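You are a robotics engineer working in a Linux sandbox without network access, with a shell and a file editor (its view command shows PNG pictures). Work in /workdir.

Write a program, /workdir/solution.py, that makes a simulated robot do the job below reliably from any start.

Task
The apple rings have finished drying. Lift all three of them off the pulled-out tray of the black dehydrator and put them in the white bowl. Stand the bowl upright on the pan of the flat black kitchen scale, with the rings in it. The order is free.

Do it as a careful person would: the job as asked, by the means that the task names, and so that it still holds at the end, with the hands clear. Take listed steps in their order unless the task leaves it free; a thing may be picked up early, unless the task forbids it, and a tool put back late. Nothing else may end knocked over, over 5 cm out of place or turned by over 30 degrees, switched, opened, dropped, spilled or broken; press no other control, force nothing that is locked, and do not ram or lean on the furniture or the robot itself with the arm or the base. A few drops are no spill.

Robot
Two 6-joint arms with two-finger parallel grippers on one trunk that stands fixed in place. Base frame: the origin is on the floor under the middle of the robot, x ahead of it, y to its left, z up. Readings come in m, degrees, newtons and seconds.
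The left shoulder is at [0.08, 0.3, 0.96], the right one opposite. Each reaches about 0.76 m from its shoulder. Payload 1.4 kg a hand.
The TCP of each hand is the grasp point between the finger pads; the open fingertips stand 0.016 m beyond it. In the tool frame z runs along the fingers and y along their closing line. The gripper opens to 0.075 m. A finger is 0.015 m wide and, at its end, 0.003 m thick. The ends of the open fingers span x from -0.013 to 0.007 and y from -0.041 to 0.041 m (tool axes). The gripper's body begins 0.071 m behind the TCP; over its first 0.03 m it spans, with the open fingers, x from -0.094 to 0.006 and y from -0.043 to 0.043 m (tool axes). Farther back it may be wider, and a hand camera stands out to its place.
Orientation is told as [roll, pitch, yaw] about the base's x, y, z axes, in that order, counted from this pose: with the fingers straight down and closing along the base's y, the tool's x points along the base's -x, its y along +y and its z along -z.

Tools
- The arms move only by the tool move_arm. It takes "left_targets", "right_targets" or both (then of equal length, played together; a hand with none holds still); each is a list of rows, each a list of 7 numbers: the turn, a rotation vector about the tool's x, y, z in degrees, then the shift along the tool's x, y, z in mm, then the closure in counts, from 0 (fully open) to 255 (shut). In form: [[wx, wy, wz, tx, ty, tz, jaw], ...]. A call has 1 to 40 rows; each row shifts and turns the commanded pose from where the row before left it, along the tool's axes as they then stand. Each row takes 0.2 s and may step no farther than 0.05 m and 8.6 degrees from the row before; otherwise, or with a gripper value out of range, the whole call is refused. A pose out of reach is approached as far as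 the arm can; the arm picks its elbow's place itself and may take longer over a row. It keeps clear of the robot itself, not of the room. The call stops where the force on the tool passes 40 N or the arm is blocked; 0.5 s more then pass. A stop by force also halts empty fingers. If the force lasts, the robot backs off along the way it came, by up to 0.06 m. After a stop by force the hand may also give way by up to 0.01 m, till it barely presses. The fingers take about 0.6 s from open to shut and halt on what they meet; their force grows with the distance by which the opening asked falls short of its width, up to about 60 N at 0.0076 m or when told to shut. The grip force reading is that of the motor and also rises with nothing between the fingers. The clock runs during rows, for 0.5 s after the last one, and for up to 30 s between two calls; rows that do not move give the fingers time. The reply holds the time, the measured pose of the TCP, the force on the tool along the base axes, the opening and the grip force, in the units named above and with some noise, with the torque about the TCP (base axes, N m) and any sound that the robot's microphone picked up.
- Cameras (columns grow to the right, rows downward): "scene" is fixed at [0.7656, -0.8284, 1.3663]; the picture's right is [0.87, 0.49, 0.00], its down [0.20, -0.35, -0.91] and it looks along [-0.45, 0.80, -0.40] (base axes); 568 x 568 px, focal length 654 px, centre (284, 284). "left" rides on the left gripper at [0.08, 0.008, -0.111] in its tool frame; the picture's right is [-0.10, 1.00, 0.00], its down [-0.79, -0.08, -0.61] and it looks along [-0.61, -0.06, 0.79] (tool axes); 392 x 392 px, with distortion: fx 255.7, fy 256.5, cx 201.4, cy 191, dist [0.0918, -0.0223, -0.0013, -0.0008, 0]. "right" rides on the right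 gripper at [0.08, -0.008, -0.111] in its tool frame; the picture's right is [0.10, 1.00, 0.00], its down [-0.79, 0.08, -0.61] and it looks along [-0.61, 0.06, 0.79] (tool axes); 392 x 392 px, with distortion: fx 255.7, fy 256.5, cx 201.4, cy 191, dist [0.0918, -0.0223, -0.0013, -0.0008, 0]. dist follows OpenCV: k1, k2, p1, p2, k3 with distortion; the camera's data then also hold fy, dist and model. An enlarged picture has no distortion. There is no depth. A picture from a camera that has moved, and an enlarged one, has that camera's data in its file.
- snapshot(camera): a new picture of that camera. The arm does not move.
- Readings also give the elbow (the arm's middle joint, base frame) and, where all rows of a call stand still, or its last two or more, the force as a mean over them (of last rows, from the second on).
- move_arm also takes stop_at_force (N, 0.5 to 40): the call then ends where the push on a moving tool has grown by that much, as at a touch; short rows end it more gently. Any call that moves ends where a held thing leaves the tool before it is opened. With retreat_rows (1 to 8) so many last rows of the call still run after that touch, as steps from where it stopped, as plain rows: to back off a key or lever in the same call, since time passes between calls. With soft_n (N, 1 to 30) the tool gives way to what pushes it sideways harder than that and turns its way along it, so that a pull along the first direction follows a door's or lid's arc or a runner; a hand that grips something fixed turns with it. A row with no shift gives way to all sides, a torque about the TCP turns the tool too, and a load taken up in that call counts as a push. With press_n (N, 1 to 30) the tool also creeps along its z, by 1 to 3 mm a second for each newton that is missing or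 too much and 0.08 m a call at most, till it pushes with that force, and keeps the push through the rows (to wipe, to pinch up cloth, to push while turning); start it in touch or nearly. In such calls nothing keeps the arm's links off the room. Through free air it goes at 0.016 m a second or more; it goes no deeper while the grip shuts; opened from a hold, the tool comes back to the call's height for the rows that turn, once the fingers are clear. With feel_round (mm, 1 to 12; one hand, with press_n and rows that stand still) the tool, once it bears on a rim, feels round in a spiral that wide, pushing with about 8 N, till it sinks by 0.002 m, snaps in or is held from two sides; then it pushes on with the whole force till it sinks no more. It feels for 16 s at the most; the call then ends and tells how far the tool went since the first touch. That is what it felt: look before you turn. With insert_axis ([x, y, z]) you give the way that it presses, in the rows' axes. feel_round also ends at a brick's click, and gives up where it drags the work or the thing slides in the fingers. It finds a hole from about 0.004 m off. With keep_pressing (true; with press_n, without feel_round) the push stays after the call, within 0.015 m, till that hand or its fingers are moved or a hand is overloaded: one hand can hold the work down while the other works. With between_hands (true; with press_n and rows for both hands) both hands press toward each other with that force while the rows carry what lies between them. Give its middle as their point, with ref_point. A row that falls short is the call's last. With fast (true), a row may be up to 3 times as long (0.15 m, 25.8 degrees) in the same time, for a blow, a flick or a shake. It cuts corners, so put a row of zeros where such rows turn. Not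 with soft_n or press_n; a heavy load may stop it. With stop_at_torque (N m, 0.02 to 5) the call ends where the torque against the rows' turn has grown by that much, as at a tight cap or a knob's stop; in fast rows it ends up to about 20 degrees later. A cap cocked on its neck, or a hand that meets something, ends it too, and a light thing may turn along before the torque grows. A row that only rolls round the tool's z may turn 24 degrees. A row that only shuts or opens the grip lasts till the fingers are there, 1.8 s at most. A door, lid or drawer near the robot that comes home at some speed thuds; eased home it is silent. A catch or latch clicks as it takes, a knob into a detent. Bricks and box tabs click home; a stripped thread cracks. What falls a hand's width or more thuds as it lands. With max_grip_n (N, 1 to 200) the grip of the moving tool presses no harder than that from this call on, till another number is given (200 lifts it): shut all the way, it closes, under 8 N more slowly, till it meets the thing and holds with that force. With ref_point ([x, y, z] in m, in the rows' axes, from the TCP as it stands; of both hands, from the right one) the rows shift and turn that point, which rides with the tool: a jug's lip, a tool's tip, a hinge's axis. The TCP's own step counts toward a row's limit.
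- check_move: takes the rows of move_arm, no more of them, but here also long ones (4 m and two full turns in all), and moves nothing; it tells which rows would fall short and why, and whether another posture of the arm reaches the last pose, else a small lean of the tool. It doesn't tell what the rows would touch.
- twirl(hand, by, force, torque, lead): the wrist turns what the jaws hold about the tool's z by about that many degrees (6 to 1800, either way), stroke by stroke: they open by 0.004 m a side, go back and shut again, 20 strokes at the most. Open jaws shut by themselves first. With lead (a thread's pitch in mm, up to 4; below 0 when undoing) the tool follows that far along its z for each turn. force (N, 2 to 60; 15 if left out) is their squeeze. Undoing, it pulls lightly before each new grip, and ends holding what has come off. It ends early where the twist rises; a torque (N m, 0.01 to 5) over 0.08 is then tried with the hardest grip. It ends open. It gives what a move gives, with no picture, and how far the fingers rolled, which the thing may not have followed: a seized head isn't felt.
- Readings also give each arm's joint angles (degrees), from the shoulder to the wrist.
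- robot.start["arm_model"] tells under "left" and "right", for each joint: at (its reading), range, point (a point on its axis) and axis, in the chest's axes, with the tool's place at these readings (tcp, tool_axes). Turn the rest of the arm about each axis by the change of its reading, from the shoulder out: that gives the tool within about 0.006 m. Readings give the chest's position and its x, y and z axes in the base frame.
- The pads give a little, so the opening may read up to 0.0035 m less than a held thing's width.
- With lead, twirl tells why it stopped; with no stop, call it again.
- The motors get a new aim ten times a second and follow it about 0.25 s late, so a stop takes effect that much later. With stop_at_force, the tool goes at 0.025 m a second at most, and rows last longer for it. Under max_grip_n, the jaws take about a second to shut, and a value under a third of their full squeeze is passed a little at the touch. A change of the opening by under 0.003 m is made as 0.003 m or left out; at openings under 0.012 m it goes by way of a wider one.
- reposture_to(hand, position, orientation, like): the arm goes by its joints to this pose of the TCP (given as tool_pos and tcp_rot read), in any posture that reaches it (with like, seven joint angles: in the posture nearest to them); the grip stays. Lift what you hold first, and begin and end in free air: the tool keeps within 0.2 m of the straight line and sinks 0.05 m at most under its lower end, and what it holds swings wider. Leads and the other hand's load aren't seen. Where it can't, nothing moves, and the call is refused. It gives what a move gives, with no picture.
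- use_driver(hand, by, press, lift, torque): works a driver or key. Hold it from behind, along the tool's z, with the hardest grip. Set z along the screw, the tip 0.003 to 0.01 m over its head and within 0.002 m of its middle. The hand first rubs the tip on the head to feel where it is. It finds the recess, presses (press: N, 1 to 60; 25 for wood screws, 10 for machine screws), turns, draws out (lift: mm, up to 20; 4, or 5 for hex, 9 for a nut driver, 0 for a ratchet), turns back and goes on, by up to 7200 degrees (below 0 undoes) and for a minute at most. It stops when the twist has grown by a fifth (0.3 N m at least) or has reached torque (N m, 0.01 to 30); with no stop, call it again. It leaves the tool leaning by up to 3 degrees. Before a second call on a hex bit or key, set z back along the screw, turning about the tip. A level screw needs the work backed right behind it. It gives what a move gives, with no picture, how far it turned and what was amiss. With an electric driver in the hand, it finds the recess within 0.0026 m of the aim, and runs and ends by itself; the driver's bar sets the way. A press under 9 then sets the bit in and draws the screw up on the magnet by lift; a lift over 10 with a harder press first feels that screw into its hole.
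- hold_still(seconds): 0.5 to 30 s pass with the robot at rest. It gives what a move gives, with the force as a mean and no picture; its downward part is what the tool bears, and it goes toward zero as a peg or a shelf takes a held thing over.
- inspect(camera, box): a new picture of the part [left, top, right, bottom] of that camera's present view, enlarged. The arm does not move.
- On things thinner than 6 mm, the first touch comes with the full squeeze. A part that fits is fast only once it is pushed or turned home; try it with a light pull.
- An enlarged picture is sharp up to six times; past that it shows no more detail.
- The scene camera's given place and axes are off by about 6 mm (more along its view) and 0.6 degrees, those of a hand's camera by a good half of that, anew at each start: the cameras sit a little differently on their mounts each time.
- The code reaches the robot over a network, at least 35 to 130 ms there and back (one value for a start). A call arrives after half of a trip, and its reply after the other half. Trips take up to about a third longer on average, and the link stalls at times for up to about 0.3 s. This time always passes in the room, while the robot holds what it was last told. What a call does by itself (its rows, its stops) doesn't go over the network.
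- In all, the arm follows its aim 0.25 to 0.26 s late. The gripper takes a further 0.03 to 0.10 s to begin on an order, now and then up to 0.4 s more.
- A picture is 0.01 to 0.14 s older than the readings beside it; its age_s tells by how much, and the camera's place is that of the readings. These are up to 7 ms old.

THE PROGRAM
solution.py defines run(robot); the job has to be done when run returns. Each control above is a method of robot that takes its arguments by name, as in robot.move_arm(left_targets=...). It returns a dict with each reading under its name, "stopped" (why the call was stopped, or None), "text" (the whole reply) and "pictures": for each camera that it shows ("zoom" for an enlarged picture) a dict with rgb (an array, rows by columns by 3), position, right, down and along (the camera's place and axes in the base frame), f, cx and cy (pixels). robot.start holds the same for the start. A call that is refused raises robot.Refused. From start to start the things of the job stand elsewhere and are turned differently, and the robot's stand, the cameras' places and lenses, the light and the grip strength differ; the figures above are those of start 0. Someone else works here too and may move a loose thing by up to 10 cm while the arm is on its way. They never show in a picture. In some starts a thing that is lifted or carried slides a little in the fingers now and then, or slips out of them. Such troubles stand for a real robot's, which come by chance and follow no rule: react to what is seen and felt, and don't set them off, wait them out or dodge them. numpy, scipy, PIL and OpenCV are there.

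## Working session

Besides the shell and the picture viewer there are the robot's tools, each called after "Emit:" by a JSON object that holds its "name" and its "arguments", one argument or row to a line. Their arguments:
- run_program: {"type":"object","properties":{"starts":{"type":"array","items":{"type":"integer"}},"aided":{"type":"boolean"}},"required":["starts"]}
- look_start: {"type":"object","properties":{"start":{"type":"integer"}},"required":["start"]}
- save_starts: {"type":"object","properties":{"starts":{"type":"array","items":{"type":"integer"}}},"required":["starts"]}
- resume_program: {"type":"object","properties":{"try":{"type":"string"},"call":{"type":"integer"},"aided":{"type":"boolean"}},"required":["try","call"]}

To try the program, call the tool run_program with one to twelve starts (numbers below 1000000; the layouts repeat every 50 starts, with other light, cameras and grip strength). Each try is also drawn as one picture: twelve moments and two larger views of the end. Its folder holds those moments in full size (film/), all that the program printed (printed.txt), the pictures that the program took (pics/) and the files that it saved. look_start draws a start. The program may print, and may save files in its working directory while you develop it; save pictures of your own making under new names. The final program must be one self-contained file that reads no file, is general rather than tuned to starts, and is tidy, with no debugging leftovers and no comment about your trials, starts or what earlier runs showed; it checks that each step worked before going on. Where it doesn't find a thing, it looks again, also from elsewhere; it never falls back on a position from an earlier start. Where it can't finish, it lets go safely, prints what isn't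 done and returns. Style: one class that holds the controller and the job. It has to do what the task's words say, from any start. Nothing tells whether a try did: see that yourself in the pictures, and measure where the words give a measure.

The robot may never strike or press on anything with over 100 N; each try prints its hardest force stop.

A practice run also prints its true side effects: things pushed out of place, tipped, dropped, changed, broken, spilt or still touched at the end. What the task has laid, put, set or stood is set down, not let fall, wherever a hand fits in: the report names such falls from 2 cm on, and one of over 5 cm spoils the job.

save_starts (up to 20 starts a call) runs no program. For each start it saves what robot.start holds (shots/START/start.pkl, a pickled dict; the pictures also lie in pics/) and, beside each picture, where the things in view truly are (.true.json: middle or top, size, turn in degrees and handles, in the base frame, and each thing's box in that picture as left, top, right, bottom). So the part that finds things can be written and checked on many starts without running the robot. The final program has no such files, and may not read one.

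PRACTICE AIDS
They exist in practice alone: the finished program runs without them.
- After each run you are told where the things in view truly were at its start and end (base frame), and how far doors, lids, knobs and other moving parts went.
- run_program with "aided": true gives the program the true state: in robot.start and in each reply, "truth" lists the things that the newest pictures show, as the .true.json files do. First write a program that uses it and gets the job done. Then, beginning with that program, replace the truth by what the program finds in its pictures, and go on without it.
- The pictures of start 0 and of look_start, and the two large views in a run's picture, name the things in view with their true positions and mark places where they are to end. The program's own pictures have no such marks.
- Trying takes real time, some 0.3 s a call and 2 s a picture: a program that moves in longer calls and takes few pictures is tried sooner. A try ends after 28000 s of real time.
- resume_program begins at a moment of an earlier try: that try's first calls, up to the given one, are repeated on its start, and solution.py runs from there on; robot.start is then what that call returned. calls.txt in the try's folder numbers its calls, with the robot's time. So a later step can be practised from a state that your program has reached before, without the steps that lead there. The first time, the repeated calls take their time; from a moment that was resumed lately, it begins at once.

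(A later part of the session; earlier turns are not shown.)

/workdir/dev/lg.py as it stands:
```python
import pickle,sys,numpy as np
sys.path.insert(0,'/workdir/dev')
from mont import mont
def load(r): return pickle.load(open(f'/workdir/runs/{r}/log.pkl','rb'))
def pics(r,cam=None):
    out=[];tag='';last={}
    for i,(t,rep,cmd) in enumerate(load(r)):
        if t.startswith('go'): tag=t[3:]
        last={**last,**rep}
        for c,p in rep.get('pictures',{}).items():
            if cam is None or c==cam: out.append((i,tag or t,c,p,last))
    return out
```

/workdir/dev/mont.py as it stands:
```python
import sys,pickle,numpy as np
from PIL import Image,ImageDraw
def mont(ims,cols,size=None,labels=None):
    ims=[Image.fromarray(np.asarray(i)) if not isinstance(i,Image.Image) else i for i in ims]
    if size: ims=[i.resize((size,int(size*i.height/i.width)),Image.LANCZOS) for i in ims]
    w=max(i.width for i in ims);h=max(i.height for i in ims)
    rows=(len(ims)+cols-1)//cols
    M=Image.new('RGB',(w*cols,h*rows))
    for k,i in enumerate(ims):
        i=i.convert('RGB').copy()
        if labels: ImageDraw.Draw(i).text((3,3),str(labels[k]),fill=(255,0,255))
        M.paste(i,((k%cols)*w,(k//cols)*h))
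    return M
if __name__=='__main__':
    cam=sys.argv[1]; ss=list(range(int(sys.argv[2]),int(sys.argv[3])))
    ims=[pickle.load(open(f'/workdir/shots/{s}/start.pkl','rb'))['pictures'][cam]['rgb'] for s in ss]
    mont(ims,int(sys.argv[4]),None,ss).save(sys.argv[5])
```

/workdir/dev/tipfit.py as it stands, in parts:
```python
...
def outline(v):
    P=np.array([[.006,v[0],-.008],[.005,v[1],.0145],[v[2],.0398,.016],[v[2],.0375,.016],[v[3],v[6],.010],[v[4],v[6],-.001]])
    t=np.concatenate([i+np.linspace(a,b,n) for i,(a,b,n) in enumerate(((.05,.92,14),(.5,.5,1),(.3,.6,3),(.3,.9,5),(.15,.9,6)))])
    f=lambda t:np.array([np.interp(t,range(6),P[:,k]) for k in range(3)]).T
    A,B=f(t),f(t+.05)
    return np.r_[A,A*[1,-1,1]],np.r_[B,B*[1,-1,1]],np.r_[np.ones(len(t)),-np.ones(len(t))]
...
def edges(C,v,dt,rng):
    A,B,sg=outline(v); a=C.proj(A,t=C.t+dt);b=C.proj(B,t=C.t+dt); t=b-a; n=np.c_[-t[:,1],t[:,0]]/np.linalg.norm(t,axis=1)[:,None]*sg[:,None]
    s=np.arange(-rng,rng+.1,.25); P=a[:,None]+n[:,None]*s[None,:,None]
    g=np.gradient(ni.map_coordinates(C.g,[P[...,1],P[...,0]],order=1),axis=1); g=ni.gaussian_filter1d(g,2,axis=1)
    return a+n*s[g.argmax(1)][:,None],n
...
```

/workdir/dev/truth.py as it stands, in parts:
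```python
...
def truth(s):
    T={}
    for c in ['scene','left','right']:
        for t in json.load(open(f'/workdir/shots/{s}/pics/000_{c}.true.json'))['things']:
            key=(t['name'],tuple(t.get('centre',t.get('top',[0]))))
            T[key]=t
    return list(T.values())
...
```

View /workdir/dev/a.png

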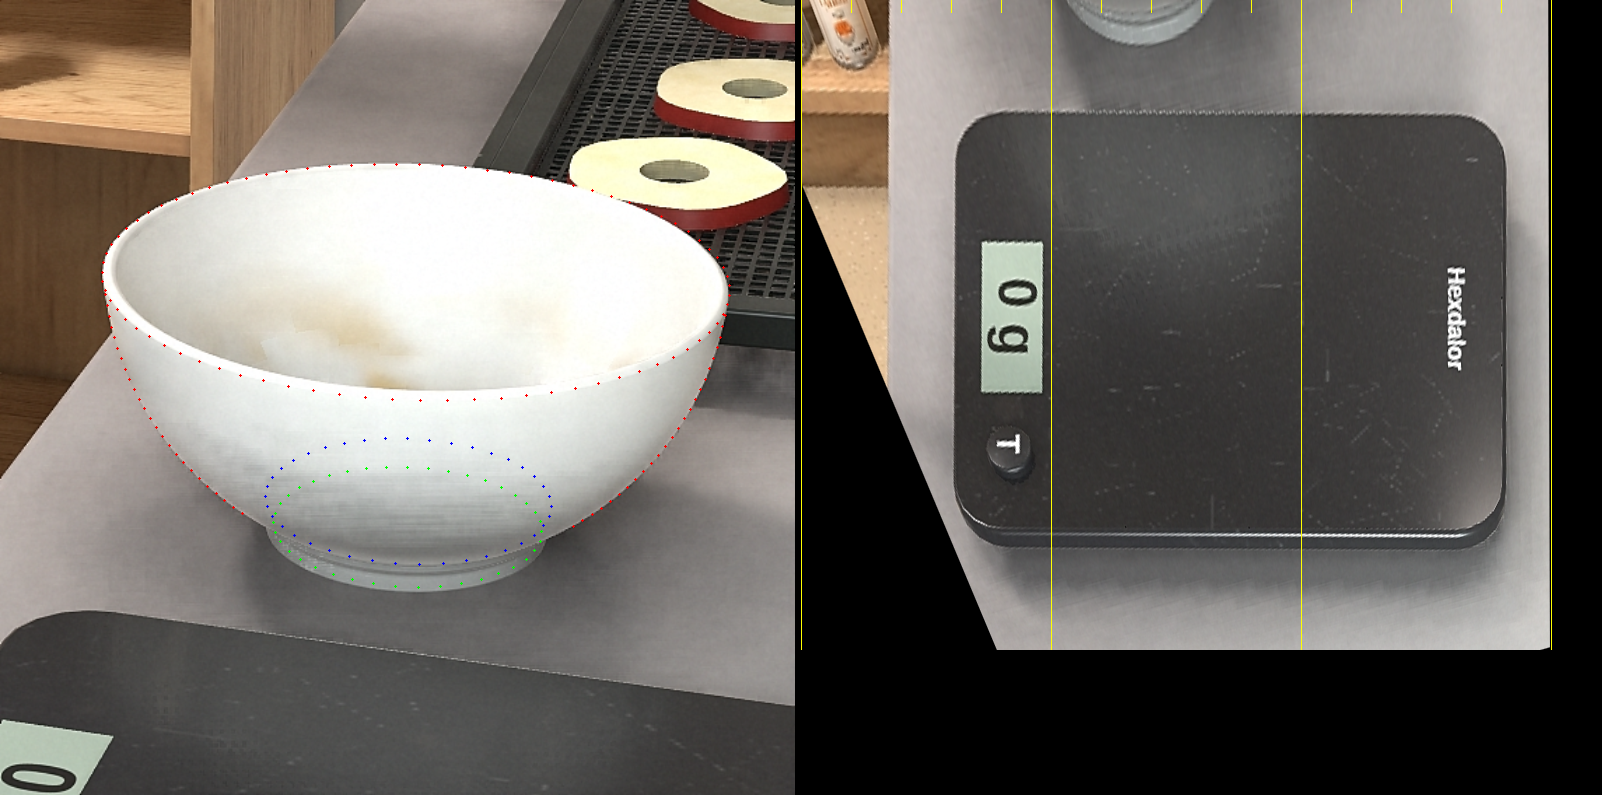

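```bash
cd /workdir; cat > dev/p_head.py <<'E'
"""Puts the dried apple rings into the bowl and stands the bowl on the kitchen scale.

Things are found by fitting their outlines to the edges in a picture.  The arms'
readings are some degrees and millimetres off, so every grip and every set-down is
steered by that hand's own camera, which is first calibrated on the fingertips.
Lengths are in metres, angles in degrees, places in the base frame.
"""
from types import SimpleNamespace

import cv2
import numpy as np
from scipy.spatial.transform import Rotation

HANDS = ("left", "right")
UP = np.array([0.0, 0.0, 1.0])
FINGERS_DOWN = np.diag([-1.0, 1.0, -1.0])

# The workplace: rough heights to search at, and the stretch of counter in front of the robot.
COUNTER_Z = 0.91
WORK_ZONE = np.array([[0.28, -0.70], [0.85, 0.60]])

# The things.  A ring's place is the middle of its upper face, the bowl's the middle
# of its foot, the scale's the middle of its top, the tray's its near right corner.
RING_COUNT = 3
RING_RADIUS = 0.032
RING_THICKNESS = 0.006
BOWL_RADIUS = 0.0748
BOWL_WALL = 0.004
BOWL_RIM_Z = 0.067
BOWL_SPHERE_Z = 0.072
BOWL_FOOT_RADIUS = 0.034
SCALE_HALF = np.array([0.110, 0.085])
SCALE_CORNER_RADIUS = 0.022
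SCALE_HEIGHT = 0.018
SCALE_DISPLAY = np.array([[-0.100, -0.030], [-0.0756, -0.030], [-0.0756, 0.030], [-0.100, 0.030]])
PAN_OFFSET = 0.018

# The gripper, in tool axes.  Finger points are measured from the finger's inner face.
FULL_OPENING = 0.075
FINGERTIP = np.array([0.004, 0.0, 0.016])
FINGER_OUTLINE = np.array([[0.006, 0.0067, -0.008], [0.005, 0.0036, 0.0145], [0.0053, 0.0023, 0.016],
                           [0.0053, 0.0, 0.016], [-0.0055, -0.001, 0.010], [-0.0142, -0.001, -0.001]])
FINGER_HULL = np.array([[0.007, 0.0, 0.016], [0.007, 0.004, 0.016], [-0.007, 0.0, 0.016], [-0.02, 0.0, 0.0],
                        [-0.09, 0.0, -0.05], [-0.09, 0.02, -0.06], [0.007, 0.0, -0.06], [0.007, 0.026, -0.058]])
BODY_HULL = np.array([[x, y, z] for x in (-0.094, 0.007) for y in (-0.065, 0.065) for z in (-0.1, -0.05)])
E
cat > dev/p_see.py <<'E'
    # ------------------------------------------------------------------ pictures

    def _snapshot(self, camera):
        return self._view(camera, self.robot.snapshot(camera=camera)["pictures"][camera])

    def _view(self, camera, picture):
        """A picture with its camera's pose; a hand's camera is corrected and its gripper masked."""
        axes = Rotation.from_matrix(np.column_stack([picture[k] for k in ("right", "down", "along")])).as_matrix()
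        view = SimpleNamespace(
            camera=camera, rgb=np.asarray(picture["rgb"], np.float32), edges={},
            axes=axes, origin=np.array(picture["position"], float),
            focal=np.array([picture["f"], picture.get("fy", picture["f"])]),
            centre=np.array([picture["cx"], picture["cy"]]), dist=np.array(picture.get("dist", np.zeros(5))))
        view.free = np.ones(view.rgb.shape[:2], np.uint8)
        if camera in HANDS:
            arm = self.arms[camera]
            read = axes @ arm.camera_axes.T
            view.tcp = view.origin - read @ arm.camera_given
            view.tool = self._lean(camera, view.tcp) @ read
            view.axes = view.tool @ arm.camera_axes
            view.origin = view.tcp + view.tool @ arm.camera_place
            finger = FINGER_HULL + [0.0, self._opening(camera) / 2, 0.0]
            for hull in (finger, finger * [1, -1, 1], BODY_HULL):
                self._mask(view, view.tcp + hull @ view.tool.T)
        return view

    def _mask(self, view, points):
        """Marks what the convex body through these points covers as hidden."""
        hull = cv2.convexHull(np.round(self._project(view, points)).astype(np.int32))
        cv2.fillConvexPoly(view.free, hull, 0)
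        cv2.polylines(view.free, [hull], True, 0, 5)

    @staticmethod
    def _project(view, points):
        local = (points - view.origin) @ view.axes
        depth = np.maximum(local[..., 2], 0.005)
        x, y = local[..., 0] / depth, local[..., 1] / depth
        k1, k2, p1, p2, k3 = view.dist
        r2 = np.minimum(x * x + y * y, 2.0)
        gain = 1 + r2 * (k1 + r2 * (k2 + r2 * k3) ) + 2 * p1 * y + 2 * p2 * x
        return np.stack([x * gain + p2 * r2, y * gain + p1 * r2], -1) * view.focal + view.centre

    @staticmethod
    def _lookup(image, pixels):
        """The image's values at these pixels, zero outside it."""
        col, row = np.round(pixels[..., 0]).astype(int), np.round(pixels[..., 1]).astype(int)
        inside = (col >= 2) & (row >= 2) & (col < image.shape[1] - 2) & (row < image.shape[0] - 2)
        values = image[np.where(inside, row, 0), np.where(inside, col, 0)]
        return values * inside.reshape(inside.shape + (1,) * (image.ndim - 2))

    @staticmethod
    def _edges(view, mix):
        """One mix of the colour channels, and the distance to its nearest edge for each of 16 directions."""
        if mix not in view.edges:
            image = cv2.GaussianBlur(np.maximum(view.rgb @ np.float32(mix), 0), (0, 0), 0.7)
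            soft = cv2.GaussianBlur(np.sqrt(image + 10), (0, 0), 0.8) * 100
            gx, gy = cv2.Sobel(soft, cv2.CV_32F, 1, 0), cv2.Sobel(soft, cv2.CV_32F, 0, 1)
            found = cv2.Canny(gx.astype(np.int16), gy.astype(np.int16), 35, 70, L2gradient=True) > 0
            angle = np.arctan2(gy, gx)
            maps = [cv2.distanceTransform(np.uint8(~(found & (np.cos(angle - k * np.pi / 8) > 0.93))), cv2.DIST_L2, 3)
                    for k in range(16)]
            view.edges[mix] = image, np.array(maps + [np.minimum(maps[k], maps[k - 8]) for k in range(16)])
        return view.edges[mix]

    # ------------------------------------------------------------------ outlines
    # An outline takes poses (rows of x, y, z, two slopes of the thing's axis, further
    # values) and gives short segments, anticlockwise from above, and for each whether the
    # inside is lighter (1), darker (-1) or either (0), and whether it can be seen.

    @staticmethod
    def _frames(poses, yaw=0.0):
        axis = np.column_stack([poses[:, 3:5], np.ones(len(poses))])
        axis /= np.linalg.norm(axis, axis=1, keepdims=True)
        yaw = np.broadcast_to(yaw, len(poses))
        side = np.cross(axis, np.column_stack([np.cos(yaw), np.sin(yaw), 0 * yaw]))
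        side /= np.linalg.norm(side, axis=1, keepdims=True)
        return np.stack([np.cross(side, axis), side, axis], 1)

    @staticmethod
    def _circle(count):
        turn = np.linspace(0, 2 * np.pi, count + 1)
        return turn, np.column_stack([np.cos(turn), np.sin(turn), 0 * turn])

    @staticmethod
    def _polyline(corners, counts):
        pieces = [np.linspace(a, b, n, endpoint=False) for a, b, n in zip(corners, corners[1:], counts)]
        return np.vstack(pieces + [corners[-1]])

    def _ring_outline(self, view, poses, detail):
        turn, circle = self._circle(20 * detail)
        radius = RING_RADIUS + poses[:, 5:6] * np.cos(5 * turn) + poses[:, 6:7] * np.sin(5 * turn)
        points = poses[:, None, :3] + (radius[..., None] * circle) @ self._frames(poses)
        return points[:, :-1], points[:, 1:], np.ones(len(turn) - 1), True

    def _bowl_outline(self, view, poses, detail):
        frames = self._frames(poses)
        axis = frames[:, 2]
        rim = poses[:, None, :3] + (self._circle(24 * detail)[1] * BOWL_RADIUS + UP * BOWL_RIM_Z) @ frames
        middle = poses[:, :3] + axis * BOWL_SPHERE_Z
        sight = view.origin - middle
        ratio = np.minimum(BOWL_RADIUS / np.linalg.norm(sight, axis=1), 0.99)[:, None, None]
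        sight /= np.linalg.norm(sight, axis=1, keepdims=True)
        side = np.cross(axis, sight)
        side /= np.linalg.norm(side, axis=1, keepdims=True)
        turn = np.linspace(-1.5, 1.5, 12 * detail + 1)[:, None]
        round_it = np.sin(turn) * side[:, None] - np.cos(turn) * np.cross(sight, side)[:, None]
        wall = middle[:, None] + BOWL_RADIUS * (ratio * sight[:, None] + np.sqrt(1 - ratio ** 2) * round_it)
        height = ((wall[:, 1:] + wall[:, :-1]) / 2 - poses[:, None, :3]) @ axis[..., None]
        shown = np.hstack([np.ones((len(poses), 24 * detail), bool), abs(height[..., 0] - 0.037) < 0.025])
        sign = np.r_[np.ones(24 * detail), np.zeros(12 * detail)]
        return np.hstack([rim[:, :-1], wall[:, :-1]]), np.hstack([rim[:, 1:], wall[:, 1:]]), sign, shown

    def _scale_outline(self, view, poses, detail):
        corners = [np.r_[(SCALE_HALF - SCALE_CORNER_RADIUS) * [np.sign(np.cos(a)), np.sign(np.sin(a))], 0.0]
                   + SCALE_CORNER_RADIUS * np.array([np.cos(a + b), np.sin(a + b), 0.0])
                   for a in np.radians([45, 135, 225, 315]) for b in np.radians([-45, -15, 15, 45])]
        body = self._polyline(corners + corners[:1], [1, 1, 1, 4 * detail, 1, 1, 1, 3 * detail] * 2)
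        display = self._polyline(np.c_[SCALE_DISPLAY[[0, 1, 2, 3, 0]], np.zeros(5)], [detail, 3 * detail] * 2)
        frames = self._frames(poses, poses[:, 5])
        first, last = (poses[:, None, :3] + np.vstack([body[part], display[part]]) @ frames
                       for part in (slice(None, -1), slice(1, None)))
        sign = np.r_[-np.ones(len(body) - 1), np.ones(len(display) - 1)]
        facing = (np.cross(last - first, UP) * (view.origin - first)).sum(-1) > 0
        flank = 0.005 * (facing & (sign < 0))[..., None] * UP
        return first - flank, last - flank, sign, True

    def _tray_outline(self, view, poses, detail):
        edge = self._polyline(np.array([[0, 0.13, 0], [0, 0, 0], [0.13, 0, 0]]), [10 * detail] * 2)
        points = poses[:, None, :3] + edge @ self._frames(poses, poses[:, 5])
        return points[:, :-1], points[:, 1:], -np.ones(len(edge) - 1), True

    def _finger_outline(self, view, poses, detail):
        finger = self._polyline(FINGER_OUTLINE + [0.0, FULL_OPENING / 2, 0.0], [14, 1, 2, 5, 6])
        other = finger[::-1] * [1, -1, 1]
        first, last = (view.tcp + (np.vstack([finger[part], other[part]]) + poses[:, None]) @ view.tool.T
                       for part in (slice(None, -1), slice(1, None)))
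        return first, last, -np.ones(first.shape[1]), True

    def _segments(self, view, model, poses, detail):
        """An outline in the picture: its points, their inward normals, signs and visibility."""
        first, last, sign, shown = model.outline(view, poses, detail)
        first, last = self._project(view, first), self._project(view, last)
        along = last - first
        normals = np.stack([along[..., 1], -along[..., 0]], -1)
        normals /= np.linalg.norm(normals, axis=-1, keepdims=True) + 1e-9
        pixels = (first + last) / 2
        return pixels, normals, sign, shown & (self._lookup(view.free, pixels) > 0)

    def _match(self, view, model, poses, slack, detail=1):
        """For each pose: how well each outline point lies on an edge (0 to 1), and whether it is in sight."""
        distances = self._edges(view, model.mix)[1]
        pixels, normals, sign, shown = self._segments(view, model, poses, detail)
        direction = np.round(np.arctan2(normals[..., 1], normals[..., 0]) * 8 / np.pi).astype(int)
        layer = (direction + 8 * (sign < 0)) % 16 + 16 * (sign == 0)
        col, row = (np.where(shown, np.round(pixels[..., k]), 0).astype(int) for k in (0, 1))
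        return np.maximum(1 - (distances[layer, row, col] / slack) ** 2, 0) * shown, shown

    def _fit(self, view, model, pose, spread, reaches=(7, 5, 3, 2, 2)):
        """Draws an outline onto the edges near it; spread says how far each value may stray."""
        image = self._edges(view, model.mix)[0]
        spread = np.asarray(spread, float)
        offset = np.zeros(len(spread))
        for reach in reaches:
            poses = pose + (offset + np.vstack([0 * offset, 0.001 * np.eye(len(spread))])) * spread
            pixels, normals, sign, shown = self._segments(view, model, poses, 3)
            pixels, normals, sign = pixels[:, shown[0]], normals[0, shown[0]], sign[shown[0], None]
            if len(sign) < 12:
                break
            steps = np.arange(-reach - 0.5, reach + 0.6, 0.25)
            probes = np.float32(pixels[0][:, None] + normals[:, None] * steps[:, None])
            profile = cv2.remap(image, probes, None, cv2.INTER_LINEAR, borderMode=cv2.BORDER_REPLICATE)
            slope, steps = profile[:, 4:] - profile[:, :-4], steps[2:-2]
            slope = np.where(sign == 0, abs(slope), slope * sign)
            best = (slope * np.exp(-0.25 * (steps / reach) ** 2)).argmax(1)
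            strength = np.clip(slope[np.arange(len(best)), best] / 6, 0, 1) * (best > 0) * (best < len(steps) - 1)
            jacobian = ((pixels[1:] - pixels[0]) * normals).sum(-1).T / 0.001
            change = np.zeros(len(spread))
            for _ in range(5):
                weight = strength / (1 + ((steps[best] - jacobian @ change) * 4 / reach) ** 2) ** 1.5
                change = np.linalg.solve(jacobian.T * weight @ jacobian + np.eye(len(spread)),
                                         jacobian.T * weight @ steps[best] - offset)
            offset += change
        pose = pose + offset * spread
        hits, shown = self._match(view, model, pose[None], 2.5, 3)
        return SimpleNamespace(pose=pose, place=pose[:3], axis=self._frames(pose[None])[0, 2] if len(pose) > 3 else UP,
                               hits=hits[0], shown=shown[0], support=hits.sum() / max(shown.sum(), 1))

    def _find(self, view, model, height, height_span=0.035, near=None, within=0.15):
        """All things of one kind that the view shows at about this height, the best first."""
        size = view.free.shape[0]
        cols, rows = np.meshgrid(*[np.arange(-model.grid * 8, size + model.grid * 8, model.grid)] * 2)
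        rays = np.c_[(np.c_[cols.ravel(), rows.ravel()] - view.centre) / view.focal, np.ones(cols.size)] @ view.axes.T
        rays = rays[rays[:, 2] < -0.05]
        heights = height + np.linspace(-1, 1, model.layers if view.camera in HANDS else 2) * height_span
        places = np.vstack([view.origin + rays * (z - view.origin[2]) / rays[:, 2:] for z in heights])
        keep = ((places[:, :2] > WORK_ZONE[0]) & (places[:, :2] < WORK_ZONE[1])).all(1)
        if near is not None:
            keep &= np.linalg.norm(places[:, :2] - near[:2], axis=1) < within
        if not keep.any():
            return []
        poses = np.vstack([np.c_[places[keep], np.tile([0.0, 0.0, *rest], (keep.sum(), 1))] for rest in model.rests])
        scores = []
        for chunk in np.array_split(poses, len(poses) // 4000 + 1):
            hits, shown = self._match(view, model, chunk, 1.1 * model.grid)
            scores.append(hits.sum(1) / np.maximum(shown.sum(1), 0.7 * shown.shape[1]))
        scores = np.concatenate(scores)
        fits = []
        while len(fits) < model.tries and scores.max() > 0.35:
            pose = poses[scores.argmax()]
            scores[np.linalg.norm(poses[:, :2] - pose[:2], axis=1) < model.apart] = 0
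            fits.append(self._fit(view, model, pose, model.spread))
        found = []
        for fit in sorted(fits, key=lambda f: -f.hits.sum() / max(f.shown.sum(), 0.7 * len(f.shown))):
            fresh = all(np.linalg.norm(fit.place - other.place) > model.apart for other in found)
            if fresh and abs(fit.place[2] - height) < height_span + 0.02 and model.check(view, fit):
                found.append(fit)
        return found

    def _colours(self, view, points):
        pixels = self._project(view, points)
        return self._lookup(view.rgb, pixels)[self._lookup(view.free, pixels) > 0]

    def _is_ring(self, view, fit):
        """A pale face with red skin along the side that is turned to the camera."""
        circle = self._circle(36)[1] @ self._frames(fit.pose[None])[0]
        sight = (view.origin - fit.place) * [1, 1, 0]
        near_side = circle[circle @ sight > 0.4 * np.linalg.norm(sight)]
        skin = self._colours(view, fit.place + near_side * RING_RADIUS - fit.axis * 0.0035)
        face = self._colours(view, fit.place + circle * 0.021)
        if fit.support < 0.6 or fit.shown.mean() < 0.55 or len(skin) < 4 or len(face) < 12:
            return False
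        red = skin[:, 0] > 1.35 * skin[:, 1:].max(1) + 4
        return red.mean() > 0.4 and np.median(face[:, 1] / (face[:, 0] + 1)) > 0.75

    def _is_bowl(self, view, fit):
        inside = self._colours(view, fit.place + fit.axis * BOWL_RIM_Z + self._circle(24)[1] * 0.055)
        if fit.support < 0.55 or fit.shown.mean() < 0.4 or len(inside) < 6 or fit.axis[2] < 0.96:
            return False
        red, green, blue = np.median(inside, 0)
        return green > 70 and blue > 0.55 * red

    @staticmethod
    def _is_scale(view, fit):
        """Both the body's outline and the display's, which makes up the last 24 points."""
        display = fit.hits[-24:].sum() / max(fit.shown[-24:].sum(), 12)
        return fit.support > 0.55 and display > 0.6 and fit.shown.mean() > 0.4

    @staticmethod
    def _is_tray(view, fit):
        """Both of the edges that meet in the corner."""
        return min(half.sum() for half in np.split(fit.hits, 2)) > 8 and fit.support > 0.65

    def _models(self):
        grey = (0.3, 0.4, 0.3)
        pose = [0.02, 0.02, 0.02, 0.07, 0.07]
        return SimpleNamespace(
            ring=SimpleNamespace(outline=self._ring_outline, check=self._is_ring, mix=(0.0, 1.3, -0.6), grid=4,
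                                 layers=7, rests=[(0.0, 0.0)], spread=pose + [0.001, 0.001], tries=8, apart=0.02),
            bowl=SimpleNamespace(outline=self._bowl_outline, check=self._is_bowl, mix=grey, grid=5,
                                 layers=7, rests=[()], spread=pose, tries=6, apart=0.012),
            scale=SimpleNamespace(outline=self._scale_outline, check=self._is_scale, mix=grey, grid=9, layers=3,
                                  rests=np.radians(np.arange(0, 360, 8.0))[:, None], spread=pose + [0.1],
                                  tries=6, apart=0.012),
            tray=SimpleNamespace(outline=self._tray_outline, check=self._is_tray, mix=grey, grid=4, layers=1,
                                 rests=np.radians(np.arange(-12, 13, 4.0))[:, None],
                                 spread=[0.02, 0.02, 1e-4, 1e-4, 1e-4, 0.1], tries=4, apart=0.015),
            fingers=SimpleNamespace(outline=self._finger_outline, mix=(1.0, 0.0, 0.0)))

    def _calibrate(self, hand, picture):
        """Finds where the camera truly sits on the open gripper; tells whether the fingertips were clear."""
        view = self._view(hand, picture)
        view.free[:] = 1
        steps = np.arange(-0.01, 0.0101, 0.00125)
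        shifts = np.stack(np.meshgrid(steps, steps, steps), -1).reshape(-1, 3)
        shift = shifts[self._match(view, self.models.fingers, shifts, 3.0)[0].sum(1).argmax()]
        fit = self._fit(view, self.models.fingers, shift, [0.01] * 3, (3, 2, 2))
        if min(half.mean() for half in np.split(fit.hits, 2)) < 0.6:
            return False
        self.arms[hand].camera_place = self.arms[hand].camera_place - fit.place
        return True
E
cat > dev/p_init0.py <<'E'
class Job:
    def __init__(self, robot):
        self.robot = robot
        self.reading = robot.start
        self.models = self._models()
        self.arms = {}
        for hand in HANDS:
            pic = robot.start["pictures"][hand]
            tcp = np.array(self.reading[hand+"_tool_pos"]); tool = Rotation.from_euler("xyz", self.reading[hand+"_tcp_rot"], degrees=True).as_matrix() @ FINGERS_DOWN
            axes = Rotation.from_matrix(np.column_stack([pic[k] for k in ("right", "down", "along")])).as_matrix()
            given = tool.T @ (pic["position"] - tcp)
            self.arms[hand] = SimpleNamespace(camera_axes=tool.T @ axes, camera_given=given, camera_place=given)
    def _lean(self, hand, tcp): return np.eye(3)
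    def _opening(self, hand): return self.reading[hand+"_grip_width"]
E
cat dev/p_head.py dev/p_init0.py dev/p_see.py > dev/see.py
cat > dev/t_scene.py <<'E'
import sys,time; sys.path.insert(0,'/workdir/dev')
from lg import *; from see import *; from truth import truth
np.set_printoptions(precision=0,suppress=True,linewidth=170)
for s in range(int(sys.argv[1]),int(sys.argv[2])):
    st=pickle.load(open(f'/workdir/shots/{s}/start.pkl','rb')); J=Job(SimpleNamespace(start=st)); T=truth(s)
    ok=[J._calibrate(h,st['pictures'][h]) for h in HANDS]
    o=f"{s} cal {ok} {(J.arms['left'].camera_place*1000-[80,7.6,-111]).round(1).tolist()}"
    v=J._view('scene',st['pictures']['scene'])
    for m,z,n in (('ring',.934,'apple ring'),('bowl',.91,'used dish'),('scale',.928,'kitchen scale')):
        t=time.time(); F=J._find(v,getattr(J.models,m),z,.008); C=np.array([t['centre'] for t in T if t['name']==n and 'centre' in t])
        o+=f' | {m} '+' '.join('%.0f(%.2f)'%(np.linalg.norm(C[:,:2]-f.place[:2],axis=1).min()*1000,f.support) for f in F)+' %.1fs'%(time.time()-t)
    print(o)
E
python3 dev/t_scene.py 0 20
```

```text
0 cal [True, True] [0.6, 3.8, -0.1] | ring 11(0.99) 14(0.98) 8(0.97) 38(0.97) 25(0.97) 0.2s | bowl 6(0.88) 0.2s | scale 6(0.93) 1.9s
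1 cal [True, True] [-1.1, 0.6, -0.1] | ring 3(0.98) 8(0.97) 14(0.95) 37(0.94) 44(0.91) 51(0.89) 0.2s | bowl 3(0.85) 0.2s | scale 7(0.87) 31(0.60) 1.8s
2 cal [True, True] [4.9, 2.3, -5.2] | ring 34(0.98) 15(0.97) 17(0.97) 40(0.96) 41(0.96) 0.2s | bowl 16(0.91) 0.2s | scale 25(0.89) 14(0.81) 1.8s
3 cal [True, True] [-1.1, -1.3, 4.5] | ring 5(0.98) 6(0.96) 10(0.94) 0.2s | bowl  0.2s | scale  1.6s
4 cal [True, True] [-2.9, 1.6, 0.1] | ring 7(0.98) 5(0.98) 11(0.98) 23(0.97) 17(0.96) 0.2s | bowl 3(0.81) 0.2s | scale 7(0.85) 1.8s
5 cal [True, True] [-4.6, 0.2, 5.6] | ring 17(0.99) 12(0.98) 10(0.98) 28(0.97) 11(0.97) 0.2s | bowl 7(0.85) 0.2s | scale 8(0.90) 6(0.87) 2.0s
6 cal [True, True] [0.2, -2.1, 2.8] | ring 22(0.97) 19(0.95) 0.2s | bowl 6(0.85) 0.2s | scale 13(0.84) 14(0.80) 1.6s
7 cal [True, True] [-1.3, -1.7, -5.9] | ring 32(0.98) 6(0.97) 29(0.97) 7(0.97) 5(0.97) 27(0.97) 0.2s | bowl 8(0.78) 0.2s | scale 3(0.95) 1.5s
8 cal [True, True] [-6.1, 0.5, 1.5] | ring 26(0.97) 23(0.97) 33(0.97) 23(0.95) 0.2s | bowl 19(0.84) 0.2s | scale 39(0.83) 21(0.82) 1.4s
9 cal [True, True] [-0.7, -0.4, 5.0] | ring 5(0.98) 9(0.98) 3(0.98) 0.2s | bowl  0.2s | scale  1.5s
10 cal [True, True] [1.7, 2.2, -4.2] | ring 7(0.98) 23(0.97) 25(0.97) 20(0.97) 8(0.96) 0.2s | bowl 7(0.92) 0.2s | scale 6(0.87) 1.9s
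11 cal [True, True] [-5.1, 3.8, 7.4] | ring 7(0.99) 5(0.99) 6(0.98) 0.2s | bowl  0.2s | scale  1.6s
12 cal [True, True] [3.2, -1.3, -1.6] | ring 11(0.98) 13(0.98) 12(0.97) 25(0.96) 14(0.89) 9(0.89) 0.2s | bowl 1(0.86) 0.2s | scale 3(0.95) 1.8s
13 cal [True, True] [3.4, 3.9, -1.6] | ring 29(0.99) 28(0.98) 27(0.97) 0.2s | bowl  0.2s | scale 564(0.57) 2.0s
14 cal [True, True] [0.7, 0.8, 3.5] | ring 16(0.98) 6(0.98) 2(0.98) 27(0.97) 20(0.97) 0.2s | bowl 9(0.90) 0.2s | scale 14(0.84) 2.1s
15 cal [True, True] [-7.1, 2.7, 2.2] | ring 12(0.98) 10(0.98) 17(0.97) 4(0.96) 17(0.96) 24(0.96) 0.2s | bowl 9(0.92) 0.2s | scale 16(0.88) 2.0s
16 cal [True, True] [3.2, -1.0, -0.2] | ring 5(0.99) 4(0.98) 6(0.98) 17(0.97) 32(0.96) 23(0.96) 0.2s | bowl 7(0.86) 0.2s | scale 9(0.90) 9(0.78) 2.1s
17 cal [True, True] [-1.7, -0.3, 6.7] | ring 30(0.99) 18(0.98) 30(0.97) 20(0.96) 32(0.96) 0.2s | bowl 16(0.90) 0.2s | scale 12(0.91) 2.1s
18 cal [True, True] [1.8, -0.8, -6.4] | ring 10(0.99) 14(0.99) 12(0.99) 7(0.98) 0.2s | bowl 7(0.80) 0.2s | scale 17(0.87) 13(0.86) 1.8s
19 cal [True, True] [0.4, -0.3, 1.5] | ring 53(0.96) 65(0.96) 34(0.92) 126(0.89) 0.2s | bowl  0.2s | scale 54(0.84) 21(0.75) 1.4s
```

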